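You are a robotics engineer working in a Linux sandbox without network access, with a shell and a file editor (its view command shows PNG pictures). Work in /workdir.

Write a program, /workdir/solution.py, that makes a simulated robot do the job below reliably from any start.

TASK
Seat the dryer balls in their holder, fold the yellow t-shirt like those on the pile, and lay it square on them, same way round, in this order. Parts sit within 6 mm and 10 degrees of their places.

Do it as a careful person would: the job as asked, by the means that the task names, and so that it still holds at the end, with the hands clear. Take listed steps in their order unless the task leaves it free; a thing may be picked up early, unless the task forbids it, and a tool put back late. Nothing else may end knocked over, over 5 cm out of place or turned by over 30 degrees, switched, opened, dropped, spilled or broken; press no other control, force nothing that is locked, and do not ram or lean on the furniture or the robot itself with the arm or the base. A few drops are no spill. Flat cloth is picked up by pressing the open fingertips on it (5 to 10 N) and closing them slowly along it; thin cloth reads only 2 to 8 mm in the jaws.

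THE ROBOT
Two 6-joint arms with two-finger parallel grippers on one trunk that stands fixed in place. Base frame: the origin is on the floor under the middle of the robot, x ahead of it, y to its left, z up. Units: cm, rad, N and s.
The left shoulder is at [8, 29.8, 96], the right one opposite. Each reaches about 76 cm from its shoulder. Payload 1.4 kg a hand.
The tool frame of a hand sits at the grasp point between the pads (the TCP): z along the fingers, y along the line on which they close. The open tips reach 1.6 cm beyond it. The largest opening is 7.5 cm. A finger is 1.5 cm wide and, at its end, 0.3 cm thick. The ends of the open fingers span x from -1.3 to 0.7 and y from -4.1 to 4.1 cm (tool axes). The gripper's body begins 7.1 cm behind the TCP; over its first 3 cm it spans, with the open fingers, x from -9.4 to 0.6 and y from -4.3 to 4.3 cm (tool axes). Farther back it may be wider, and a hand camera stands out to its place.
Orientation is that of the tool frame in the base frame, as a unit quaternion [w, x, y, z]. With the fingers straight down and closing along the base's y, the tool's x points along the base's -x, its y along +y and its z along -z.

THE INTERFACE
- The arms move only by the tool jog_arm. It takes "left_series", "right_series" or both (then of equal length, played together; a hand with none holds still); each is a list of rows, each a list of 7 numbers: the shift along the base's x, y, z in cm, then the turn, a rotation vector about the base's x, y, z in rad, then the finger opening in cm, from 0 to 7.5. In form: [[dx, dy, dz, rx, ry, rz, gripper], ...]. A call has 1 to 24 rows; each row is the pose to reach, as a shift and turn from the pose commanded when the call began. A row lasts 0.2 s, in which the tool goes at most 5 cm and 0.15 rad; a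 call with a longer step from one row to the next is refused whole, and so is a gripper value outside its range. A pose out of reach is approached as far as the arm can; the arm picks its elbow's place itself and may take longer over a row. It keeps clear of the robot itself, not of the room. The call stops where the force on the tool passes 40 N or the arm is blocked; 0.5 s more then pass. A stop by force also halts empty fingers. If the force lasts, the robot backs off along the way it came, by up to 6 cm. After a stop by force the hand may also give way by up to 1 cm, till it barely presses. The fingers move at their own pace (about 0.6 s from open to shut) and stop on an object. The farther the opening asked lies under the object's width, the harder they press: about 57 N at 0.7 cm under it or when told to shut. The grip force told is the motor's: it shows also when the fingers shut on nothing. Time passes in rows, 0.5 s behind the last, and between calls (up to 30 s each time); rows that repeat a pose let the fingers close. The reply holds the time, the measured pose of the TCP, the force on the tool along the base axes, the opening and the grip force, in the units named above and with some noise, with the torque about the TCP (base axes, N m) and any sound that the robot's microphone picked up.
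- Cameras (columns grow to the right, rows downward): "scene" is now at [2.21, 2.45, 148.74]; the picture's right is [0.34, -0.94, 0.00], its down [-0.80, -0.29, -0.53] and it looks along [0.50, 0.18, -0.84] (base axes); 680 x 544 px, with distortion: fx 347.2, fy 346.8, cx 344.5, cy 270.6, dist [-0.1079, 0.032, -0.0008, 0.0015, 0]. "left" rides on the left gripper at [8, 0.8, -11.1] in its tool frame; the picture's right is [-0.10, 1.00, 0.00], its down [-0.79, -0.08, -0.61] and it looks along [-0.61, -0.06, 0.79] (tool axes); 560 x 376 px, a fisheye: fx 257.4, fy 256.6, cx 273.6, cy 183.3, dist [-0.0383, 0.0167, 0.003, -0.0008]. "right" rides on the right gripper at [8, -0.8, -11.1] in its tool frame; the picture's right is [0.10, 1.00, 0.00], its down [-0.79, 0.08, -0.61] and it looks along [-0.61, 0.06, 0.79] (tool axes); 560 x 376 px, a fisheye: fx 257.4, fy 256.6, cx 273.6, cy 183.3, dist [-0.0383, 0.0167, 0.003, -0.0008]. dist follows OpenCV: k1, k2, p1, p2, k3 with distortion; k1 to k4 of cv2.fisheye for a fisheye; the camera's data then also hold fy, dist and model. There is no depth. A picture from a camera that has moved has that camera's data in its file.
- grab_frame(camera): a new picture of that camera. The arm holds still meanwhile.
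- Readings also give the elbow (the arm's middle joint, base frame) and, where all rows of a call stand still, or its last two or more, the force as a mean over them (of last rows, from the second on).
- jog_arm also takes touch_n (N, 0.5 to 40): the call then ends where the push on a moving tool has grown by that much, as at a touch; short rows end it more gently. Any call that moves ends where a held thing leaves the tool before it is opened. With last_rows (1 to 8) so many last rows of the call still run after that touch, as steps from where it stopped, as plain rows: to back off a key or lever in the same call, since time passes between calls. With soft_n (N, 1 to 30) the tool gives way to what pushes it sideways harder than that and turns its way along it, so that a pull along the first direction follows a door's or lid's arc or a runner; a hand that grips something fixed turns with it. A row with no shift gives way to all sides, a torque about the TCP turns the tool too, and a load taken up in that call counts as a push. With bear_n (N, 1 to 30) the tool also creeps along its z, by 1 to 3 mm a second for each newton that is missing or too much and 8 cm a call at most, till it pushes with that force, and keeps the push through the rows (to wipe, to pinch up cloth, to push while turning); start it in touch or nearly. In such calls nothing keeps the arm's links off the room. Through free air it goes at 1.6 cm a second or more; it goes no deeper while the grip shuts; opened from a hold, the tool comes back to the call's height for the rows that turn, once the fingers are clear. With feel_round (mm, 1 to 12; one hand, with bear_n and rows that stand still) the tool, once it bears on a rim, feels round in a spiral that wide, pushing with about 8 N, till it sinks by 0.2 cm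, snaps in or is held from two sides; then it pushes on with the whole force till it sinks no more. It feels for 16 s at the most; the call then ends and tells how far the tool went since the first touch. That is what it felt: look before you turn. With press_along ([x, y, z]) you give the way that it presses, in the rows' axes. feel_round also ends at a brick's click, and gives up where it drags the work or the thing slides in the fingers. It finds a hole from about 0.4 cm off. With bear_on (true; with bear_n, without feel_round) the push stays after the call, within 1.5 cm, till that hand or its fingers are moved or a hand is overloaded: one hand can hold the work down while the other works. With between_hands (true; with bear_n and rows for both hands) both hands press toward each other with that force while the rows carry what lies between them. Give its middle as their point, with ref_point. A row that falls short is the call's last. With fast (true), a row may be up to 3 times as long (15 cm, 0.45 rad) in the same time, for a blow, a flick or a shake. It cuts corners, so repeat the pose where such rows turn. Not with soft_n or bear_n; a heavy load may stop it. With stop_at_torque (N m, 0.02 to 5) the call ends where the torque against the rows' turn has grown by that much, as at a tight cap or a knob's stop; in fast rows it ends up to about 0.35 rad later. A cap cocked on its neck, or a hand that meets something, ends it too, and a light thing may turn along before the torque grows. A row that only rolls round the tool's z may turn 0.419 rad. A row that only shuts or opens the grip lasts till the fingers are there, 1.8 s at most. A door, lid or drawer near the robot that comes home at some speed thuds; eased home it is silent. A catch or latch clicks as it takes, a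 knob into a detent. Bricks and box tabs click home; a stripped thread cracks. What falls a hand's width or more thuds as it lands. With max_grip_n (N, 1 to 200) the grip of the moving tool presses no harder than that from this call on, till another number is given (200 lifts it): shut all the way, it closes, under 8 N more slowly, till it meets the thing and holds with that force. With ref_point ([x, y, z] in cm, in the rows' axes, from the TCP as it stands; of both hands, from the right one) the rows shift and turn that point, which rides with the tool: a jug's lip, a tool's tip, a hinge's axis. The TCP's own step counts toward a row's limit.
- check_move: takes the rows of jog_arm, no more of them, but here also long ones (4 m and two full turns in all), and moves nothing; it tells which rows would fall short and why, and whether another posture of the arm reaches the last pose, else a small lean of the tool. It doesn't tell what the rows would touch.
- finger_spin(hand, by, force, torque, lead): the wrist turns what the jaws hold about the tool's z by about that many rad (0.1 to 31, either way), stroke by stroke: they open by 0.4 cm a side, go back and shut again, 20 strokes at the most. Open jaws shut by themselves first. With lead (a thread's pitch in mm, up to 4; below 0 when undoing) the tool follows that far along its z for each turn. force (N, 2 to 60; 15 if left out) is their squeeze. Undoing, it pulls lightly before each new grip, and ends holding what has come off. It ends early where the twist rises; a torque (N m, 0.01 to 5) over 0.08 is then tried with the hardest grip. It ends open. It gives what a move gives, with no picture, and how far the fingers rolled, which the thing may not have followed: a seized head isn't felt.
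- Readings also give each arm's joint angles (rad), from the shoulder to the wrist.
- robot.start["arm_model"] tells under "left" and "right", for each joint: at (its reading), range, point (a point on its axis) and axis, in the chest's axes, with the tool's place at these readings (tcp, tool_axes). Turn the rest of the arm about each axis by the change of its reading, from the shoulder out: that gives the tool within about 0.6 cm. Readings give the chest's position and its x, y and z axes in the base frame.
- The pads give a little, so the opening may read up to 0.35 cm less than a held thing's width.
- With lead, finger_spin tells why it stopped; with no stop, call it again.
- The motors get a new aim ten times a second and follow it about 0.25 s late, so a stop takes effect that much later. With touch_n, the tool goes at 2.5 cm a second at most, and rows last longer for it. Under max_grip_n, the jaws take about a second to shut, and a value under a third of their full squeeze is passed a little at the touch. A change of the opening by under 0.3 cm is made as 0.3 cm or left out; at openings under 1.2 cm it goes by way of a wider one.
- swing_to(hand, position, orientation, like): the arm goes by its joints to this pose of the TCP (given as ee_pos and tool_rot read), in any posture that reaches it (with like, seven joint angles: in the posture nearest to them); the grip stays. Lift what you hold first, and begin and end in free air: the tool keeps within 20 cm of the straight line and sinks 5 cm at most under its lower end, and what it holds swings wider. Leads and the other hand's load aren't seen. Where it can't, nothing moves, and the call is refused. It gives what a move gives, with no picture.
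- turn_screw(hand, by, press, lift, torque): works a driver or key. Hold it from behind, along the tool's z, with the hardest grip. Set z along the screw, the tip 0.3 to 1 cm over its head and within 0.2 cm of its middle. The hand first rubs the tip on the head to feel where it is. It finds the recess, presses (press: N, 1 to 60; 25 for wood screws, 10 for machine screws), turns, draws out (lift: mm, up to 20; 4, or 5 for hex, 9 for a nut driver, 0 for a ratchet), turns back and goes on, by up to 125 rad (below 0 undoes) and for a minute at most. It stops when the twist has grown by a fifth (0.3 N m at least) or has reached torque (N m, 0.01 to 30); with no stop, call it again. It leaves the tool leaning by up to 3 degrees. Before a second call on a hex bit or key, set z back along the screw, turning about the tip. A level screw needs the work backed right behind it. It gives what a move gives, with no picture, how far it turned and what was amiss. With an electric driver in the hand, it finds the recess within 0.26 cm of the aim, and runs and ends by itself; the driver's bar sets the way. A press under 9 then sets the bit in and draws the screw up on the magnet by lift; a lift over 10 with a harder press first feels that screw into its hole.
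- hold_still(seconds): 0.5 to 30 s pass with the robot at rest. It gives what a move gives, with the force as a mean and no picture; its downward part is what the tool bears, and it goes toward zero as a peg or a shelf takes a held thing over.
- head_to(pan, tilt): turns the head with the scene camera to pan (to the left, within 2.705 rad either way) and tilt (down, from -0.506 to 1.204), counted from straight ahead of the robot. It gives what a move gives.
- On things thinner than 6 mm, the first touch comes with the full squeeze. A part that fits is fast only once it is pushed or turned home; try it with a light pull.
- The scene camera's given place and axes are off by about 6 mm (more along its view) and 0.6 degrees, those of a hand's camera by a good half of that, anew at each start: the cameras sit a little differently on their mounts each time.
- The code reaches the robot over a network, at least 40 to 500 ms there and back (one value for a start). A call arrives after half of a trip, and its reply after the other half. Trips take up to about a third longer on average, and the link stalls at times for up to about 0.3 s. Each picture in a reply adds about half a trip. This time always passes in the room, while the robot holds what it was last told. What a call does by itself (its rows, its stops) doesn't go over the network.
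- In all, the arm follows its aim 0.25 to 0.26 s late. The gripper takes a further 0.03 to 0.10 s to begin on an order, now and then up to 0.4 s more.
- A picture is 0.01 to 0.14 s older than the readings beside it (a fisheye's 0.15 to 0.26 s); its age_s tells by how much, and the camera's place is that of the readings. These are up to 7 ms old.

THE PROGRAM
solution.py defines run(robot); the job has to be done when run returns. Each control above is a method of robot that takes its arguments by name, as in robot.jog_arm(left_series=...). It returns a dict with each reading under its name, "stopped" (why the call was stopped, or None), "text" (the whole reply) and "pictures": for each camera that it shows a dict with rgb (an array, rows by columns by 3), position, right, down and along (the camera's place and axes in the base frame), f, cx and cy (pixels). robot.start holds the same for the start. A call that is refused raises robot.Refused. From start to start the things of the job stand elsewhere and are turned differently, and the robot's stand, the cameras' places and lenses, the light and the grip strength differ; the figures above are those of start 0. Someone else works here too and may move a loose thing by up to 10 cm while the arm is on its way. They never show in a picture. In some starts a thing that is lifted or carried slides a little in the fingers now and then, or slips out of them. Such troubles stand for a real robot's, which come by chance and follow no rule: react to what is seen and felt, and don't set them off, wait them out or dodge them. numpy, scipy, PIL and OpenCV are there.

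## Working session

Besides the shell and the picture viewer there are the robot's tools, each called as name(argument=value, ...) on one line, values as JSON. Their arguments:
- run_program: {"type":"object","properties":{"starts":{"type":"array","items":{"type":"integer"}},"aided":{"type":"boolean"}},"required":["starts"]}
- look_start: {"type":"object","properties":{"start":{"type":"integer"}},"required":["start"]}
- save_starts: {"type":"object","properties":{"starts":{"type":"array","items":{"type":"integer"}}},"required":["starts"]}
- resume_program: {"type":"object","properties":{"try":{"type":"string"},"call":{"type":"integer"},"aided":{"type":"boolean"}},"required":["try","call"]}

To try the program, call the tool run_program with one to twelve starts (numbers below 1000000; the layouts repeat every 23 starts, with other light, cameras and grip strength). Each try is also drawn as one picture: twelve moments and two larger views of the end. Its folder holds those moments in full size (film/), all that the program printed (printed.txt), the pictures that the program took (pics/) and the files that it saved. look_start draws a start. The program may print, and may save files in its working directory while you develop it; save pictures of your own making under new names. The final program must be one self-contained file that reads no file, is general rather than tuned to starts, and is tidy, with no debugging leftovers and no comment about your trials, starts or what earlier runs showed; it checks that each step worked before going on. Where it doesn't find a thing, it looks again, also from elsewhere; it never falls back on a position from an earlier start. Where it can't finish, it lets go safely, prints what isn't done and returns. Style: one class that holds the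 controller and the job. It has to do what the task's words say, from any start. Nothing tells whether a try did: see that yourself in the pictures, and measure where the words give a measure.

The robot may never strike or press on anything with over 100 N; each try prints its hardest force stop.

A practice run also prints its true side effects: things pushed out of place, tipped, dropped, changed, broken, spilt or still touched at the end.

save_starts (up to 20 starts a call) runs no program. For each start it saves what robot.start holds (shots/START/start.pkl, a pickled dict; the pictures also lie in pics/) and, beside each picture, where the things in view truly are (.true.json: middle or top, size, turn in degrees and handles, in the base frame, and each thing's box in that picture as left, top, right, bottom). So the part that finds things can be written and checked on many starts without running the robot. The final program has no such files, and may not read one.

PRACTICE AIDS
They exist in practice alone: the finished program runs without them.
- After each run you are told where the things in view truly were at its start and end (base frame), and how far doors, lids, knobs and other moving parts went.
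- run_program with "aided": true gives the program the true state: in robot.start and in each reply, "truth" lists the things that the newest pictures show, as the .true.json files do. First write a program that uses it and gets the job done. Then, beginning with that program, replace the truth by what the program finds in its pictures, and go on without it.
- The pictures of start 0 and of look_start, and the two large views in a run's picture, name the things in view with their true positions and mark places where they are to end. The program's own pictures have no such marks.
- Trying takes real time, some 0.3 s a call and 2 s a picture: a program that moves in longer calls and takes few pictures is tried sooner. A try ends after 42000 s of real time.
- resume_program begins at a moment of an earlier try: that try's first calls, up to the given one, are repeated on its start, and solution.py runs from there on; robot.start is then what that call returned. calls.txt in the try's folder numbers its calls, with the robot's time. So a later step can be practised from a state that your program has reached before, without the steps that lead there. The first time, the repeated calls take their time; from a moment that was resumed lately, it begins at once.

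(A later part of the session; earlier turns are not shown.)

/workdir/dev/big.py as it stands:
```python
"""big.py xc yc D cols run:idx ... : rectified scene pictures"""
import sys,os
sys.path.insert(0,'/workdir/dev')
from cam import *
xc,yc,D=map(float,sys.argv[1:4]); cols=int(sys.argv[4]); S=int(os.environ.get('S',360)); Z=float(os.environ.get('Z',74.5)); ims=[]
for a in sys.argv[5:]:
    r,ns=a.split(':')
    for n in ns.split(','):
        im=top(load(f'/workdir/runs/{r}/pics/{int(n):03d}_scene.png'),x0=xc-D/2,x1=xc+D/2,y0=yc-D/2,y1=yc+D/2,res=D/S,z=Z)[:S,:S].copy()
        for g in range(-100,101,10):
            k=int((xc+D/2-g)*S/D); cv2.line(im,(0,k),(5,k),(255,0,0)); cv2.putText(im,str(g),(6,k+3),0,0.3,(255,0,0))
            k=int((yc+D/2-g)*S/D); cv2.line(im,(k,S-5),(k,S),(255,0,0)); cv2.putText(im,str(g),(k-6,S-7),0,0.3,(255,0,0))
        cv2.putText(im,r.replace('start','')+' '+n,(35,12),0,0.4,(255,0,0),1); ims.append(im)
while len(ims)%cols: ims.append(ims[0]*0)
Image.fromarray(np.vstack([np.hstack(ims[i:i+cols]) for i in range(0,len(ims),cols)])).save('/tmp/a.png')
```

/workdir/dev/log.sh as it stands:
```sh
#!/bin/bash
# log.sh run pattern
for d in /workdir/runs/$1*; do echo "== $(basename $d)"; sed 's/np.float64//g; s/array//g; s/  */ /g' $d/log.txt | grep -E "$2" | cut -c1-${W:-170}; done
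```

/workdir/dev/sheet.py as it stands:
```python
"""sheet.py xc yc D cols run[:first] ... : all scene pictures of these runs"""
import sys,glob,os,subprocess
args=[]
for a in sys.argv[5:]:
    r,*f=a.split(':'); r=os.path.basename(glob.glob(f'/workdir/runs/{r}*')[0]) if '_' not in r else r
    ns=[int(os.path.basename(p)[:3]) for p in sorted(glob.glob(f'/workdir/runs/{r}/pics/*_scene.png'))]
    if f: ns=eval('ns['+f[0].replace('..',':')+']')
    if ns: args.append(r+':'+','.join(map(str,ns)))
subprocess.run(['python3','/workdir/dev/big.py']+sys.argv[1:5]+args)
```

```bash
cd /workdir; W=220 dev/log.sh '037' 'START|SLEEVE|axis|closed|drawn|stance|line|moved|press|STOP|refus'; S=300 python3 dev/sheet.py 47 -2 52 5 037_start85:1..
```

```text
== 037_start85
 axis [66.1 -3.4] 183.38 L 37.17 [(2, 13.8, 13.7), (8, 14.1, 13.6), (14, 14.4, 13.6), (20, 14.6, 14.1), (26, 20.8, 20.3), (31, 17.0, 17.5)]
SLEEVE left 27.8 20.23 lean 14
 pressing right [62.5 -6. 75.8] 33.0 [-2.2, -0.6, 3.8]
 refused, gap 99 cost 0.0 left hand would fall short: row 8, 9, 10 (row 8: the arm would meet the other arm; short by 5.6 cm and 0.035 rad; no clear posture reaches the last pose from here; it does with the tool turned b
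 refused, gap 99 cost 12.0 left hand would fall short: row 8, 10 (row 8: the arm would meet the other arm; short by 6.0 cm and 0.035 rad; no clear posture reaches the last pose from here; it does with the tool turned by 
 refused, gap 99 cost 15.0 left hand would fall short: row 7, 8, 9, 10 (row 7: the arm would meet the other arm; short by 1.0 cm and 0.0 rad; no clear posture reaches the last pose from here; it does with the tool turned
 refused, gap 99 cost 15.0 left hand would fall short: row 10 (row 10: the arm would meet the other arm; short by 5.1 cm and 0.0 rad; no clear posture reaches the last pose from here; it does with the tool turned by [-0.
 refused, gap 99 cost 24.0 left hand would fall short: row 7, 8, 10 (row 7: the arm would meet the other arm; short by 1.0 cm and 0.0 rad; no clear posture reaches the last pose from here; it does with the tool turned by
 refused, gap 99 cost 27.0 left hand would fall short: row 8, 9, 10 (row 8: the arm would meet the other arm; short by 6.2 cm and 0.035 rad; no clear posture reaches the last pose from here; it does with the tool turned 
 refused, gap 99 cost 27.0 left hand would fall short: row 10 (row 10: the arm would meet the other arm; short by 4.1 cm and 0.0 rad; no clear posture reaches the last pose from here; it does with the tool turned by [-0.
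 refused, gap 99 cost 33.6 left hand would fall short: row 10 (row 10: the arm would meet the other arm; short by 2.3 cm and 0.0 rad; no clear posture reaches the last pose from here; it does with the tool turned by [-0.
 refused, gap 99 cost 39.0 left hand would fall short: row 8, 10 (row 8: the arm would meet the other arm; short by 6.1 cm and 0.035 rad; no clear posture reaches the last pose from here; it does with the tool turned by 
 refused, gap 99 cost 39.0 left hand would fall short: row 7, 8, 10 (row 7: the arm would meet the other arm; short by 1.8 cm and 0.017 rad; no clear posture reaches the last pose from here; it does with the tool turned 
 stance [(3, 36, 50)] gap 99 cost 43.2
 closed left 154.9 [39.4 14.8 74.7] [-1.0, 0.0, 5.1] 0.24
 drawn True 156.7 [(([37.4, 5.5, 84.6]), 0.24, [-0.8, 3.1, 0.4])]
 drawn True 158.6 [(([37.6, -7.4, 77.9]), 0.24, [-0.4, 2.0, 1.7])]
 line left 21 hem -0.14 [10.1 13. 12.5 11. 9.3 7.7 7.8 7.5 7.7 7.4 7.5 5.2]
 drawn True 159.8 [(([36.2, -7.6, 77.5]), 0.24, [0.4, -0.3, -1.0])]
 line left 23 hem -0.31 [ 8.3 9.8 10.9 10. 7.9 6.7 6.8 6.5 6.7 6.8 6.9 7. ]
 drawn True 160.9 [(([35.5, -7.7, 77.6]), 0.24, [0.9, 1.0, -0.4])]
 line left 23 hem -0.33 [6.9 7.8 9.5 8.8 6.7 5.9 6. 6.1 6.1 6.6 6.7 6.6]
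 drawn True 162.4 [(([35.6, -7.8, 76.1]), 0.24, [-0.1, 0.2, 0.6])]
 moved [2.4 0. ]
 STOPPED 164.4 None [('left hand out of reach, approached as far as the arm can', 'row 7 (row 7: the arm would meet the other arm; short by 1.5 cm and 0.0 rad)')] [([35.4, -9.3, 80.9])]
 STOPPED 165.3 None [('left hand out of reach, approached as far as the arm can', 'row 1 (row 1: the arm would meet the other arm; short by 1.0 cm and 0.0 rad)')] [([35.3, -9.1, 81.3]), ([61.3, -6.5, 76.6])]
 axis [65. -6.8] 187.12 L 25.3 [(2, 12.9, 10.1), (8, 10.4, 9.5), (14, 10.6, 9.0), (20, 11.5, 13.3), (26, 0.0, 9.7), (31, 0.0, 0.0)]
 axis [65. -6.8] 187.12 L 25.3 [(2, 12.9, 10.1), (8, 10.4, 9.5), (14, 10.6, 9.0), (20, 11.5, 13.3), (26, 0.0, 9.7), (31, 0.0, 0.0)]
SLEEVE right 22.42 12.88 lean 42
 STOPPED 166.8 stopped in row 4 (right hand): the arm was blocked; the commanded pose is now the measured one [('left hand out of reach, approached as far as the arm can', 'row 3 (row 3: the arm would meet the other arm;
 STOPPED 168.9 None [('left hand out of reach, approached as far as the arm can', 'row 7 (row 7: the arm would meet the other arm; short by 1.3 cm and 0.0 rad)')] [([49. , -6.7, 78.9])]
 STOPPED 169.7 None [('left hand out of reach, approached as far as the arm can', 'row 1 (row 1: the arm would meet the other arm; short by 0.7 cm and 0.0 rad)')] [([49. , -6.7, 78.9])]
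 pressing left [49. -6.7 78.9] 39.0 [-0.5, 0.0, -0.6]
 refused, gap 99 cost 0.0 right hand would fall short: row 7, 8, 9, 10 (row 7: the arm would meet the other arm; short by 4.6 cm and 0.227 rad; no clear posture reaches the last pose from here; it does with the tool turn
 refused, gap 99 cost 12.0 right hand would fall short: row 6, 7, 8, 9, 10 (row 6: the arm would meet the other arm; short by 0.7 cm and 0.035 rad; no clear posture reaches the last pose from here; it does with the tool 
 refused, gap 99 cost 15.0 right hand would fall short: row 7, 8, 9, 10 (row 7: the arm would meet the other arm; short by 4.0 cm and 0.192 rad; no clear posture reaches the last pose from here; it does with the tool tur
 refused, gap 99 cost 15.0 right hand would fall short: row 6, 7, 8, 9, 10 (row 6: the arm would meet the other arm; short by 0.9 cm and 0.052 rad; no clear posture reaches the last pose from here)
 refused, gap 99 cost 27.0 right hand would fall short: row 6, 7, 8, 9, 10 (row 6: the arm would meet the other arm; short by 0.4 cm and 0.017 rad; no clear posture reaches the last pose from here; it does with the tool 
 refused, gap 99 cost 27.0 right hand would fall short: row 6, 7, 8, 9, 10 (row 6: the arm would meet the other arm; short by 0.9 cm and 0.052 rad; no clear posture reaches the last pose from here; it does with the tool 
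 refused, gap 99 cost 54.74 right hand would fall short: row 10 (row 10: the arm would meet the other arm; short by 4.7 cm and 0.0 rad; no clear posture reaches the last pose from here; it does with the tool turned by [0
 refused, gap 99 cost 62.69 right hand would fall short: row 10 (row 10: the arm would meet the other arm; short by 3.5 cm and 0.0 rad; no clear posture reaches the last pose from here; it does with the tool turned by [0
 refused, gap 99 cost 69.56 right hand would fall short: row 6, 7, 8, 9, 10 (row 6: the arm would meet the other arm; short by 1.3 cm and 0.087 rad; no clear posture reaches the last pose from here; it does with the tool
 refused, gap 99 cost 88.68 right hand would fall short: row 10 (row 10: the arm would meet the other arm; short by 3.0 cm and 0.0 rad; no clear posture reaches the last pose from here; it does with the tool turned by [0
 refused, gap 99 cost 103.27 right hand would fall short: row 10 (row 10: the arm would meet the other arm; short by 1.6 cm and 0.0 rad; no clear posture reaches the last pose from here; it does with the tool turned by [
 refused, gap 99 cost 103.49 right hand would fall short: row 10 (row 10: the arm would meet the other arm; short by 3.6 cm and 0.0 rad; no clear posture reaches the last pose from here; it does with the tool turned by [
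 STOPPED 172.3 None [('left hand out of reach, approached as far as the arm can', 'row 1 (row 1: the arm would meet the other arm; short by 1.5 cm and 0.0 rad)'), ('right hand out of reach, approached as far as the arm c
 axis [47.4 -7.2] 173.69 L 18.64 [(2, 8.9, 17.7), (8, 8.6, 18.3), (14, 8.4, 9.7), (20, 0.0, 0.0), (26, 0.0, 0.0), (31, 0.0, 0.0)]
```

View /tmp/a.png

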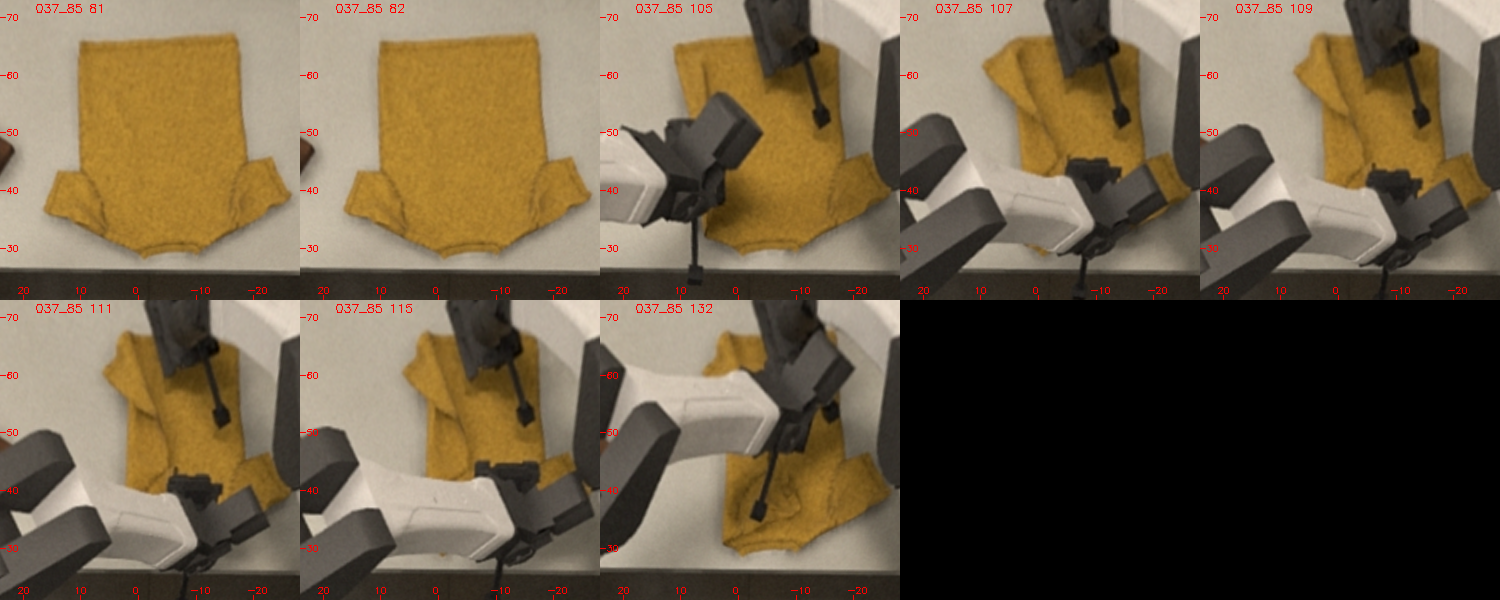

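```bash
cd /workdir && ls && wc -l src/* && cat src/a_head.py
```

```text
build.py
dev
pics
runs
shots
solution.py
src
src_v1
src_v2
src_v3
start0
  233 src/a_head.py
  273 src/b_move.py
  347 src/c_see.py
  428 src/d_job.py
 1281 total
"""Seat the dryer balls, fold the yellow t-shirt and lay it on the pile.

Lengths are in cm and angles in degrees. Things are located with the scene camera; just before a
hand takes or sets down something, its own camera tells how far its readings are off at that place.
A hand's position is that of the middle of its fingertips.
"""
import itertools
from types import SimpleNamespace
import os, time, builtins  #DBG

import cv2
import numpy as np
from scipy import ndimage
from scipy.spatial.transform import Rotation as Rot

HANDS = ('left', 'right')
SIDE = {'left': 1, 'right': -1}
OTHER = {'left': 'right', 'right': 'left'}
UP = np.array([0., 0., 1.])
TIP = np.array([-0.3, 0., 1.6])  # middle of the fingertips, tool axes
DOWN = Rot.from_matrix(np.diag([-1., 1., -1.]))
# Outer corners of the gripper's body and of its camera, from the fingertips.
BULK = np.array([[10, 0, -11.5], [-9.1, 4.3, -8.7], [-9.1, -4.3, -8.7], [0.9, 4.3, -8.7], [0.9, -4.3, -8.7]])
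# Spheres round a hand that must keep off the trunk's upper corner and the upper arm.
HAND_SPHERES = np.array([[-2.8, 0, -3], [8.5, 0, -13.4], [-4.4, 0, -8.1]])
HAND_RADII, TRUNK_CORNER, UPPER_ARM = (7.9, 4.2, 9.5), (14.3, 41, 84.3), (10.3, 30)
JOINT_RANGES = np.array([[-2.58, 3.01], [-1.53, 2.05], [0.035, 3.05],
                         [-1.535, 1.535], [0.035, 3.10], [-2.059, 2.059]])
HEAD_TILT = 0.95
# How far below a touch to aim for a press of some 6 N, by the distance from the shoulder.
PRESS_DEPTH = ((32, 46, 58, 63), (0.9, 1.3, 2.1, 2.6))

TABLE, TABLE_DEPTH = 74.0, 52.0
BALL_RADIUS, BALL_Z, SEATED_Z = 2.42, TABLE + 2.35, TABLE + 2.9
HOLDER_HALF, HOLDER_TOP = (10.0, 3.6), TABLE + 2.1
CUPS, CUP_RADIUS = np.array([[-6.4, 0], [0, 0], [6.4, 0]]), 2.55
BALL_GRIP, BALL_TO_TIP = 4.0, np.array([0, 0, 0.9])
PILE_TOP = TABLE + 4.1
# Half the outline of a folded shirt, from the collar round to the fold.
FOLDED_OUTLINE = [(8.9, 0), (9.3, 4.4), (8.3, 6), (7.2, 8), (5.8, 8.7), (2, 8.6), (-3, 8.2),
                  (-7.8, 8.2), (-8.8, 6.8), (-9.4, 3), (-9.6, 0)]
SHIRT_WIDTH, SHIRT_LENGTH, SHIRT_AREA = 28.0, 37.5, 1095.0
FOLD_LINE = 8.2  # from the shirt's middle to a side's fold
PULL = (1, 2.5, 3, 3)
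OVERLAP = 2.0  # of the collar beyond the hem in a folded shirt
np.set_printoptions(precision=1, suppress=True, linewidth=170)  #DBG
_log = open('log.txt', 'a') if '_start' in os.getcwd() else None  #DBG
def note(*a): builtins.print(*[round(float(x), 2) if isinstance(x, (float, np.floating)) else x for x in a], file=_log, flush=True)  #DBG


def vec(*values):
    return np.array(values, float)


def at(point, z):
    return vec(point[0], point[1], z)


def level(points, z):
    """Points of the plane, raised to the height z."""
    return np.concatenate([points, np.broadcast_to(z, points.shape[:-1])[..., None]], -1)


def norm(v):
    return np.linalg.norm(v, axis=-1)


def unit(v):
    return v / np.maximum(norm(v), 1e-9)[..., None]


def perp(u):
    return vec(-u[1], u[0])


def heading(u):
    return np.degrees(np.arctan2(u[1], u[0]))


def toward(angle):
    return vec(np.cos(np.radians(angle)), np.sin(np.radians(angle)))


def wrap(angle):
    return (angle + 180) % 360 - 180


def grid(half, step):
    """Offsets that fill a square, one a row."""
    line = np.arange(-half, half + step / 2, step)
    return np.stack(np.meshgrid(line, line), -1).reshape(-1, 2)


def placed(points, centre, yaw):
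    """Points given along and across a thing, in the base frame."""
    u = toward(yaw)
    return centre + np.asarray(points, float) @ np.array([u, perp(u)])


def about_z(angle):
    return Rot.from_euler('z', angle, degrees=True)


def leaning(tilt, direction):
    """The turn that swings a hanging tool's tips out in the given direction."""
    return Rot.from_rotvec(at(-perp(toward(direction)), 0) * np.radians(tilt))


def orient(yaw, tilt=0.0):
    """Fingers down, closing across the direction yaw and tilted out along it."""
    return leaning(tilt, yaw) * about_z(yaw) * DOWN


def tilt_of(rot):
    return np.degrees(np.arccos(np.clip(-rot.apply(UP)[2], -1, 1)))


def shoulder(hand):
    return vec(6, 30 * SIDE[hand], 96)


def azimuth(hand, point):
    return heading(point[:2] - shoulder(hand)[:2])


def distance(hand, points):
    return norm(points[..., :2] - shoulder(hand)[:2])


def posture(hand, tip, rot):
    """The arm's margin to its limits (below zero: out of reach) and points along its body."""
    upper, fore = 26.4, 25.224
    axes, side, origin = rot.as_matrix(), SIDE[hand], shoulder(hand)
    wrist = tip - axes @ (TIP + vec(4.4, 0, 16.63)) - origin
    out = unit(at(wrist, 0))
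    across, z = at(perp(out), 0), axes[:, 2]
    pitch = np.arctan2(-z[2], z @ out)
    pitch += 2 * np.pi * (pitch < -2.0)
    radius, height = wrist @ out - 2 - 7.4 * np.cos(pitch), wrist[2] + 7.4 * np.sin(pitch)
    span = np.hypot(radius, height)
    if span > upper + fore - 0.05:
        return -1, None
    bend = np.arccos(np.clip((span ** 2 - upper ** 2 - fore ** 2) / (2 * upper * fore), -1, 1))
    lift = np.arctan2(radius, height) - np.arctan2(fore * np.sin(bend), upper + fore * np.cos(bend))
    zero = np.cross(across, UP * np.sin(pitch) - out * np.cos(pitch))
    joints = vec(-side * np.arctan2(out[1], out[0]), lift, bend + 0.2402,
                 pitch - lift - bend - 0.2402 + np.pi / 2,
                 np.pi / 2 + side * np.arcsin(np.clip(z @ across, -1, 1)),
                 -side * np.arctan2(np.cross(zero, -axes[:, 0]) @ z, -zero @ axes[:, 0]))
    margin = min(np.min(joints - JOINT_RANGES[:, 0]), np.min(JOINT_RANGES[:, 1] - joints),
                 (upper + fore - span) / 25)
    elbow = origin + out * (2 + upper * np.sin(lift)) + UP * upper * np.cos(lift)
    forearm = origin + out * (2 + radius) + UP * height - elbow
    body = [elbow + forearm * k for k in (0.25, 0.5, 0.75, 1)] + [origin + wrist]
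    body += [tip + axes @ k for k in ([-4, 0, -12], [5, 0, -13], [-4, 0, -17])]
    return margin, np.array(body)


def trunk_gap(tip, rot):
    """How far a hand stays from the robot's trunk and upper arms."""
    centres = abs(tip + rot.apply(HAND_SPHERES))
    gaps = np.minimum(norm(np.maximum(centres - TRUNK_CORNER, 0)), norm(centres[:, :2] - UPPER_ARM))
    return np.min(gaps - HAND_RADII)


def within_reach(hand, tip, rot):
    """The orientation, tilted away from the shoulder as little as reach needs; else None."""
    best, found = 0.03, None
    for tilt in range(0, 110, 3):
        tilted = leaning(tilt, azimuth(hand, tip)) * rot
        margin = posture(hand, tip, tilted)[0]
        if margin > 0.1:
            return tilted
        if margin > best + 0.004:
            best, found = margin, tilted
    return found


def project(picture, points):
    """Pixel positions of points in the base frame."""
    rays = np.asarray(points, float) - picture['position']
    x, y, z = (rays @ picture[axis] for axis in ('right', 'down', 'along'))
    k = picture['dist']
    if picture['model'] == 'fisheye':
        radius = np.maximum(np.hypot(x, y), 1e-9)
        angle = np.arctan2(radius, z)
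        scale = angle * np.polyval([k[3], k[2], k[1], k[0], 1], angle ** 2) / radius
        u, v = x * scale, y * scale
    else:
        x, y = x / np.maximum(z, 1e-3), y / np.maximum(z, 1e-3)
        r2 = x * x + y * y
        scale = np.polyval([k[4], k[1], k[0], 1], r2)
        u = x * scale + 2 * k[2] * x * y + k[3] * (r2 + 2 * x * x)
        v = y * scale + k[2] * (r2 + 2 * y * y) + 2 * k[3] * x * y
    return np.stack([u * picture['f'] + picture['cx'], v * picture['fy'] + picture['cy']], -1)


def sample(picture, layer, points):
    """What a layer of the picture holds where the points appear; NaN outside the picture."""
    pixels = project(picture, points)
    flat = pixels.reshape(-1, 2).astype(np.float32)
    padded = np.resize(flat, (len(flat) // 1000 + 1, 1000, 2))
    values = cv2.remap(picture[layer], padded, None, cv2.INTER_LINEAR, borderValue=(np.nan,) * 4)
    depth = picture[layer].shape[2:]
    return values.reshape(-1, *depth)[:len(flat)].reshape(*pixels.shape[:-1], *depth)


def develop(picture, hidden=None):
    """Adds colour layers, taken relative to the table's grey so that the light drops out."""
    log = np.log(cv2.GaussianBlur(picture['rgb'].astype(np.float32), (0, 0), 0.6) + 6)
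    colour = np.dstack([log[..., 0] - log[..., 1], log[..., 1] - log[..., 2], log[..., 1]])
    grey = (abs(colour[..., 0] - 0.05) < 0.2) & (abs(colour[..., 1] - 0.1) < 0.25)
    if grey.any():
        grey &= colour[..., 2] >= np.percentile(colour[..., 2][grey], 60)
        colour -= np.median(colour[grey], 0)
    red, yellow, _ = np.moveaxis(colour, -1, 0)
    layers = {
        'colour': colour,
        'yellow': (yellow > 0.4) & (red < 0.65 * yellow) & (red > -0.1),
        'wood': np.clip((red - 0.06) / 0.16, 0, 1) * (yellow < 1.5 * red) * (yellow > 0.35 * red),
        'red': np.clip((red - 0.15) / 0.4, 0, 1) * (yellow < 0.4 * red)}
    for name, layer in layers.items():
        layers[name] = layer.astype(np.float32)
        if hidden is not None:
            layers[name][hidden] = np.nan
    return {**picture, **layers}


def from_above(picture, layer, low, high, z, step):
    """A layer redrawn as seen from above on the level z, and the place of each of its cells."""
    xy = np.stack(np.meshgrid(np.arange(low[0], high[0], step), np.arange(low[1], high[1], step),
                              indexing='ij'), -1)
    return sample(picture, layer, level(xy, z)), xy
```

```bash
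cd /workdir && cat src/b_move.py
```

```text
class LaundryJob:
    """The robot's controller and the job it does."""

    def __init__(self, robot):
        self.robot, self.now = robot, robot.start
        self.aim = {hand: (self.tip(hand), self.rot(hand), min(self.opening(hand), 7.5)) for hand in HANDS}
        self.sag = {hand: np.zeros(3) for hand in HANDS}  # reading less command
        self.shift = {}  # for each hand: reading less place in the scene picture
        self.wide = set()  # hands that rest far out to the side
        self.obstacles = np.empty((0, 3))
        self.scene = self.edge = self.holder = self.pile = self.shirt = self.lane = self.hem = self.front = None
        self.t0 = time.time()  #DBG

    # ------------------------------------------------------------------ moving

    def rot(self, hand):
        return Rot.from_quat(np.roll(self.now[hand + '_tool_rot'], -1))

    def tip(self, hand):
        return self.now[hand + '_ee_pos'] + self.rot(hand).apply(TIP)

    def opening(self, hand):
        return self.now[hand + '_opening']

    def shift_of(self, hand):
        """The hand's known offset from the scene picture, or else the other hand's."""
        return self.shift.get(hand, next(iter(self.shift.values()), np.zeros(2)))

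    def learn_shift(self, hand, seen):
        self.shift[hand] = 0.4 * self.shift.get(hand, seen) + 0.6 * seen

    def series(self, poses):
        """The rows of jog_arm for each hand's poses."""
        rows = {hand + '_series': [] for hand in poses}
        for hand, path in poses.items():
            origin, turn = self.aim[hand][0] - self.aim[hand][1].apply(TIP), np.zeros(3)
            for tip, rot, grip in path:
                short = (rot * self.aim[hand][1].inv()).as_rotvec()
                turn = min(short, short - 2 * np.pi * unit(short), key=lambda way: norm(way - turn))
                rows[hand + '_series'].append(np.r_[tip - rot.apply(TIP) - origin, turn, grip].tolist())
        return rows

    def steps(self, paths, speed):
        """The way points, cut into steps that fit a row and keep the hands in time."""
        poses = {hand: [self.aim[hand]] for hand in paths}
        for stage in zip(*paths.values()):
            legs, count = {}, 1
            for hand, (tip, rot, grip, *pace) in zip(paths, stage):
                start = poses[hand][-1]
                way = np.zeros(3) if tip is None else tip - self.sag[hand] - start[0]
                turn = np.zeros(3) if rot is None else (rot * start[1].inv()).as_rotvec()
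                legs[hand] = start, way, turn, start[2] if grip is None else grip
                count = max(count, int(np.ceil(max(norm(way) / min(speed, *pace, 4.7), norm(turn) / 0.14))))
            for hand, (start, way, turn, grip) in legs.items():
                poses[hand] += [(start[0] + way * k, Rot.from_rotvec(turn * k) * start[1], grip)
                                for k in np.arange(1, count + 1) / count]
        return {hand: path[1:] for hand, path in poses.items()}

    def move(self, paths, speed=4.7, free=True):
        """Takes the hands through their way points (tip, rot, opening[, speed]); None keeps a value.

        free tells that the hands end in the air. Returns False if they ran into something.
        """
        poses = self.steps(paths, speed)
        while any(poses.values()):
            part = {hand: path[:24] for hand, path in poses.items()}
            self.now = self.robot.jog_arm(**self.series(part))
            done, stopped = len(part[next(iter(part))]), self.now['stopped']
            if stopped:
                done = 1 + np.argmin(sum(norm([pose[0] for pose in path] - self.tip(hand))
                                         for hand, path in part.items()))
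            self.aim.update({hand: path[done - 1] for hand, path in part.items()})
            poses = {hand: path[done:] for hand, path in poses.items()}
            if stopped or any('reach' in key for key in self.now):
                note('  STOPPED', self.now['t'], stopped, [(k, v) for k, v in self.now.items() if 'reach' in k], [self.tip(h) for h in paths])  #DBG
                for hand in paths:
                    self.aim[hand] = (self.tip(hand) - self.sag[hand], self.rot(hand), self.aim[hand][2])
                if stopped and 'left the' not in stopped:
                    return False
                poses = self.steps({hand: [(tip + self.sag[hand], rot, grip) for tip, rot, grip in path]
                                    for hand, path in poses.items()}, 4.7)
        for hand in paths if free else ():
            tip, rot, grip = self.aim[hand]
            self.sag[hand] = self.tip(hand) - tip
            if (self.rot(hand) * rot.inv()).magnitude() > 0.1:
                note('  ROT OFF', hand, (self.rot(hand) * rot.inv()).magnitude())  #DBG
                self.aim[hand] = (tip, self.rot(hand), grip)
        return True

    @staticmethod
    def pose(hand, tip, rot, opening=None, *speed):
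        """A way point that is tilted further where reach needs it, and clear of the trunk."""
        tilted = within_reach(hand, tip, rot) if posture(hand, tip, rot)[0] < 0.03 else None
        rot = rot if tilted is None else tilted
        return (tip + vec(max(0, 1.3 - trunk_gap(tip, rot)), 0, 0), rot, opening, *speed)

    def travel(self, hand, tip, rot, opening=None, start=None):
        """Way points round the shoulder to a pose in the air, which keep the wrist off its stop."""
        first, last = (vec(azimuth(hand, point), distance(hand, point), point[2],
                           *(about_z(-azimuth(hand, point)) * turned * DOWN.inv()).as_rotvec())
                       for point, turned, *_ in (start or self.aim[hand], (tip, rot)))
        points = []
        for angle, radius, z, *turn in first + np.outer([1 / 3, 2 / 3], last - first):
            between = at(shoulder(hand)[:2] + max(radius, 24) * toward(angle), max(z, min(max(first[2], last[2]), 90)))
            points.append(self.pose(hand, between, about_z(angle) * Rot.from_rotvec(turn) * DOWN))
        return points + [self.pose(hand, tip, rot, opening)]

    def park(self, *hands):
        """Lifts the hands and takes them out of the scene camera's way."""
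        paths = {}
        for hand in hands:
            rest = vec(12, 48 * SIDE[hand], 100) if hand in self.wide else vec(19, 42 * SIDE[hand], 100)
            if norm(self.tip(hand) - rest) > 3:
                lifted = self.pose(hand, at(self.tip(hand), max(self.tip(hand)[2], 86)), self.aim[hand][1])
                paths[hand] = [lifted] + self.travel(hand, rest, orient(azimuth(hand, rest), 9), start=lifted)
        if paths:
            self.move(paths)

    def headroom(self, tip, rot):
        """How far the gripper's body and camera stay above the table and what stands on it."""
        corners = tip + rot.apply(BULK)
        near = norm(corners[:, None, :2] - self.obstacles[:, :2]) < 3
        return np.min(corners[:, 2] - np.max(near * self.obstacles[:, 2], axis=1, initial=TABLE))

    def clear_pose(self, hand, tip, rot, *speed):
        """A way point that is in reach, raised where the gripper's bulk needs it."""
        rise = max(0, 1.2 - self.headroom(*self.pose(hand, tip, rot)[:2]))
        return self.pose(hand, tip + rise * UP, rot, None, *speed)

    def stances(self, hand, tips, yaw, turns, span):
        """Ways to hold a hand along the tips, each as cost, orientations and points on the arm.

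        tips[1] is where it takes hold; turns tells how the held thing has turned at each tip.
        """
        found = []
        for swing, tilt in itertools.product(range(-span, span + 1, 15), (0, 10, 20, 28, 36, 43)):
            first = orient(yaw + swing, tilt)
            if posture(hand, tips[1], first)[0] < 0.04 or trunk_gap(tips[1], first) < 1:
                continue
            rots = [first if k == 1 else within_reach(hand, tip, turn * first)
                    for k, (tip, turn) in enumerate(zip(tips, turns))]
            if all(rot is not None for rot in rots):
                margins, bodies = zip(*(posture(hand, *pose) for pose in zip(tips, rots)))
                low = np.maximum(0, 1.2 - vec(*map(self.headroom, tips, rots)))
                cost = abs(swing) + 1.2 * tilt + 300 * max(0, 0.1 - min(margins)) + 40 * low[1] + 12 * low.max()
                found.append((cost, rots, np.array(bodies)))
        return found

    def choose_stance(self, tips, yaws, turns, span):
        """The best orientations along each hand's tips that are in reach and keep the arms apart."""
        ranked = []
        for choice in itertools.product(*(self.stances(h, tips[h], yaws[h], turns, span) for h in tips)):
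            gap = norm(choice[0][2][:, :, None] - choice[1][2][:, None]).min() if len(choice) == 2 else 99
            ranked.append((sum(stance[0] for stance in choice) + 15 * max(0, 17 - gap), gap, choice))
        narrowest = 0
        for cost, gap, choice in sorted(ranked, key=lambda entry: entry[0]):
            if gap < narrowest:
                continue
            rots = {hand: stance[1] for hand, stance in zip(tips, choice)}
            ways = {h: self.travel(h, tips[h][0], rots[h][0])
                    + [self.pose(h, *pose) for pose in zip(tips[h][1:], rots[h][1:])] for h in tips}
            rows = self.series({h: [(*pose[:2], 4) for pose in way] for h, way in ways.items()})
            verdict = self.robot.check_move(**rows)['text']
            if 'short' not in verdict:
                note('  stance', [(round(heading(-r[1].apply([1, 0, 0]))), round(tilt_of(r[1])), round(tilt_of(r[-2]))) for r in rots.values()], 'gap', gap, 'cost', cost)  #DBG
                return rots
            note('   refused, gap', gap, 'cost', cost, verdict[:300])  #DBG
            narrowest = gap + 0.7 if len(choice) == 2 else 0
        note('  NO STANCE', [t[1] for t in tips.values()])  #DBG
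        return None

    # ------------------------------------------------------------------ handling cloth

    def touch_down(self, targets):
        """Lowers the hands to their targets, and further, until each lags behind: it touches."""
        targets = dict(targets)
        self.move({hand: [(target + 1.4 * UP, None, None, 1.5), (target, None, None, 0.7)]
                   for hand, target in targets.items()}, free=False)
        for _ in range(4):
            hovering = [hand for hand in targets if self.tip(hand)[2] - targets[hand][2] < 0.5]
            if not hovering:
                break
            targets.update({hand: targets[hand] - 0.8 * UP for hand in hovering})
            self.move({hand: [(targets[hand], None, None, 0.7)] for hand in hovering}, free=False)
        return targets

    def press_on(self, hand, spot, opening):
        """Sets the open fingertips on the cloth and presses it on the table."""
        tip = at(spot + self.shift_of(hand), TABLE)
        rot = self.grip_rot(hand, tip, azimuth(hand, tip))
        self.move({hand: self.travel(hand, tip + 8 * UP, rot, opening) + [(tip + 4 * UP, rot, None, 3)]})
        self.touch_down({hand: tip + 0.5 * UP})
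        pressed = at(tip, self.tip(hand)[2] - 0.8 * np.interp(distance(hand, tip), *PRESS_DEPTH))
        self.move({hand: [(pressed, None, None, 0.7)]}, free=False)
        note('  pressing', hand, self.tip(hand), tilt_of(rot), self.now[hand + '_contact_force'])  #DBG
        return pressed

    def pinch(self, spots, tips, rots, width):
        """Presses the open fingertips on the cloth at the spots and closes them along it.

        Returns by how much each hand had to be moved from its planned tip to get there.
        """
        tilts = {hand: tilt_of(rots[hand][1]) for hand in spots}
        self.move({hand: self.travel(hand, tips[hand][0], rots[hand][0], width)
                   + [(tips[hand][1] + (3 + 0.03 * tilts[hand]) * UP, rots[hand][1], width, 3.5)]
                   for hand in spots})
        targets = self.touch_down({hand: tips[hand][1] + (0.03 * tilts[hand] - 0.6) * UP for hand in spots})
        paths, offsets = {}, {}
        for hand, spot in spots.items():
            seen = self.seen_shift(hand)
            if seen is not None and tilts[hand] < 15:
                self.learn_shift(hand, seen)
            lowest_corner = 0.6 * min(1, tilts[hand] / 20) * unit(rots[hand][1].apply(UP)[:2])
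            goal = lowest_corner + (tips[hand][1][:2] if seen is None else spot[:2] + seen)
            offsets[hand] = at(goal - tips[hand][1][:2], 0)
            skid = 0.015 * tilts[hand] * toward(azimuth(hand, goal))
            touch = at(targets[hand][:2] + goal - skid - self.tip(hand)[:2], self.tip(hand)[2])
            note('  touch', hand, self.tip(hand), 'target', targets[hand], 'goal', goal, self.now[hand + '_contact_force'])  #DBG
            pressed = touch - np.interp(distance(hand, goal), *PRESS_DEPTH) * UP
            paths[hand] = [(at(targets[hand], touch[2] + 1.2), None, None), (touch + 1.2 * UP, None, None, 1),
                           (touch + 0.4 * UP, None, None), (pressed + 0.3 * UP, None, None, 0.8)]
            closing = [gap for gap in width - 0.8 * np.arange(1, 4) if gap > 1.2] + [0, 0, 0]
            paths[hand] += [(pressed - 0.2 * (k % 2) * UP, None, gap) for k, gap in enumerate(closing)]
        self.move(paths, free=False)
        for hand in spots: note('  closed', hand, self.now['t'], self.tip(hand), self.now[hand + '_contact_force'], self.opening(hand))  #DBG
        return offsets

    def holds_cloth(self, hands):
        return min(map(self.opening, hands)) > 0.08

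    def grasp(self, routes, yaws, turns=None, width=3.5, span=30):
        """Pinches the cloth at the start of each hand's route.

        Returns each hand's poses along the rest of its route, or None if the cloth was not caught.
        """
        tips = {hand: np.array([route[0] + 8 * UP, *route, route[-1] + 7 * UP]) + at(self.shift_of(hand), 0)
                for hand, route in routes.items()}
        turns = turns or [Rot.identity()] * len(routes[next(iter(routes))])
        rots = self.choose_stance(tips, yaws, [turns[0], *turns, turns[-1]], span)
        if rots is None:
            return None
        offsets = self.pinch({hand: route[0] for hand, route in routes.items()}, tips, rots, width)
        if not self.holds_cloth(routes):
            self.release(routes)
            return None
        return {hand: list(zip(tips[hand][2:-1] + offsets[hand], rots[hand][2:-1])) for hand in routes}

    def draw(self, poses, first, last, speed, offset=(0, 0)):
        """Takes the cloth through a slice of the poses, moved by the offset; tells if it is still held."""
        paths = {hand: [self.clear_pose(hand, tip + at(offset, 0), rot) for tip, rot in path[first:last]]
                 for hand, path in poses.items()}
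        for path in paths.values() if last is None else ():
            path[-1] += (0.7 * speed,)
        held = self.move(paths, speed, free=False) and self.holds_cloth(poses)
        note('  drawn', held, self.now['t'], [(self.tip(h), self.opening(h), self.now[h + '_contact_force']) for h in poses])  #DBG
        return held

    def release(self, hands, away=(0, 0)):
        self.let_up(hands, away)
        self.park(*hands)

    def let_up(self, hands, away):
        """Lets go of the cloth and lifts the hands, which leave by a way ahead and outward."""
        paths = {}
        for hand in hands:
            tip, rot = self.aim[hand][0] + self.sag[hand], self.aim[hand][1]
            tip[2] = max(tip[2], self.tip(hand)[2] - 0.2)
            aside = vec(away[0], SIDE[hand] * away[1], 0)
            paths[hand] = [(tip + 0.2 * k * UP, None, 3.5) for k in (1, 2, 3)]
            paths[hand] += [self.clear_pose(hand, tip + rise * UP + aside, rot, pace)
                            for rise, pace in ((2, 2), (7, 3.5))]
        self.move(paths)
```

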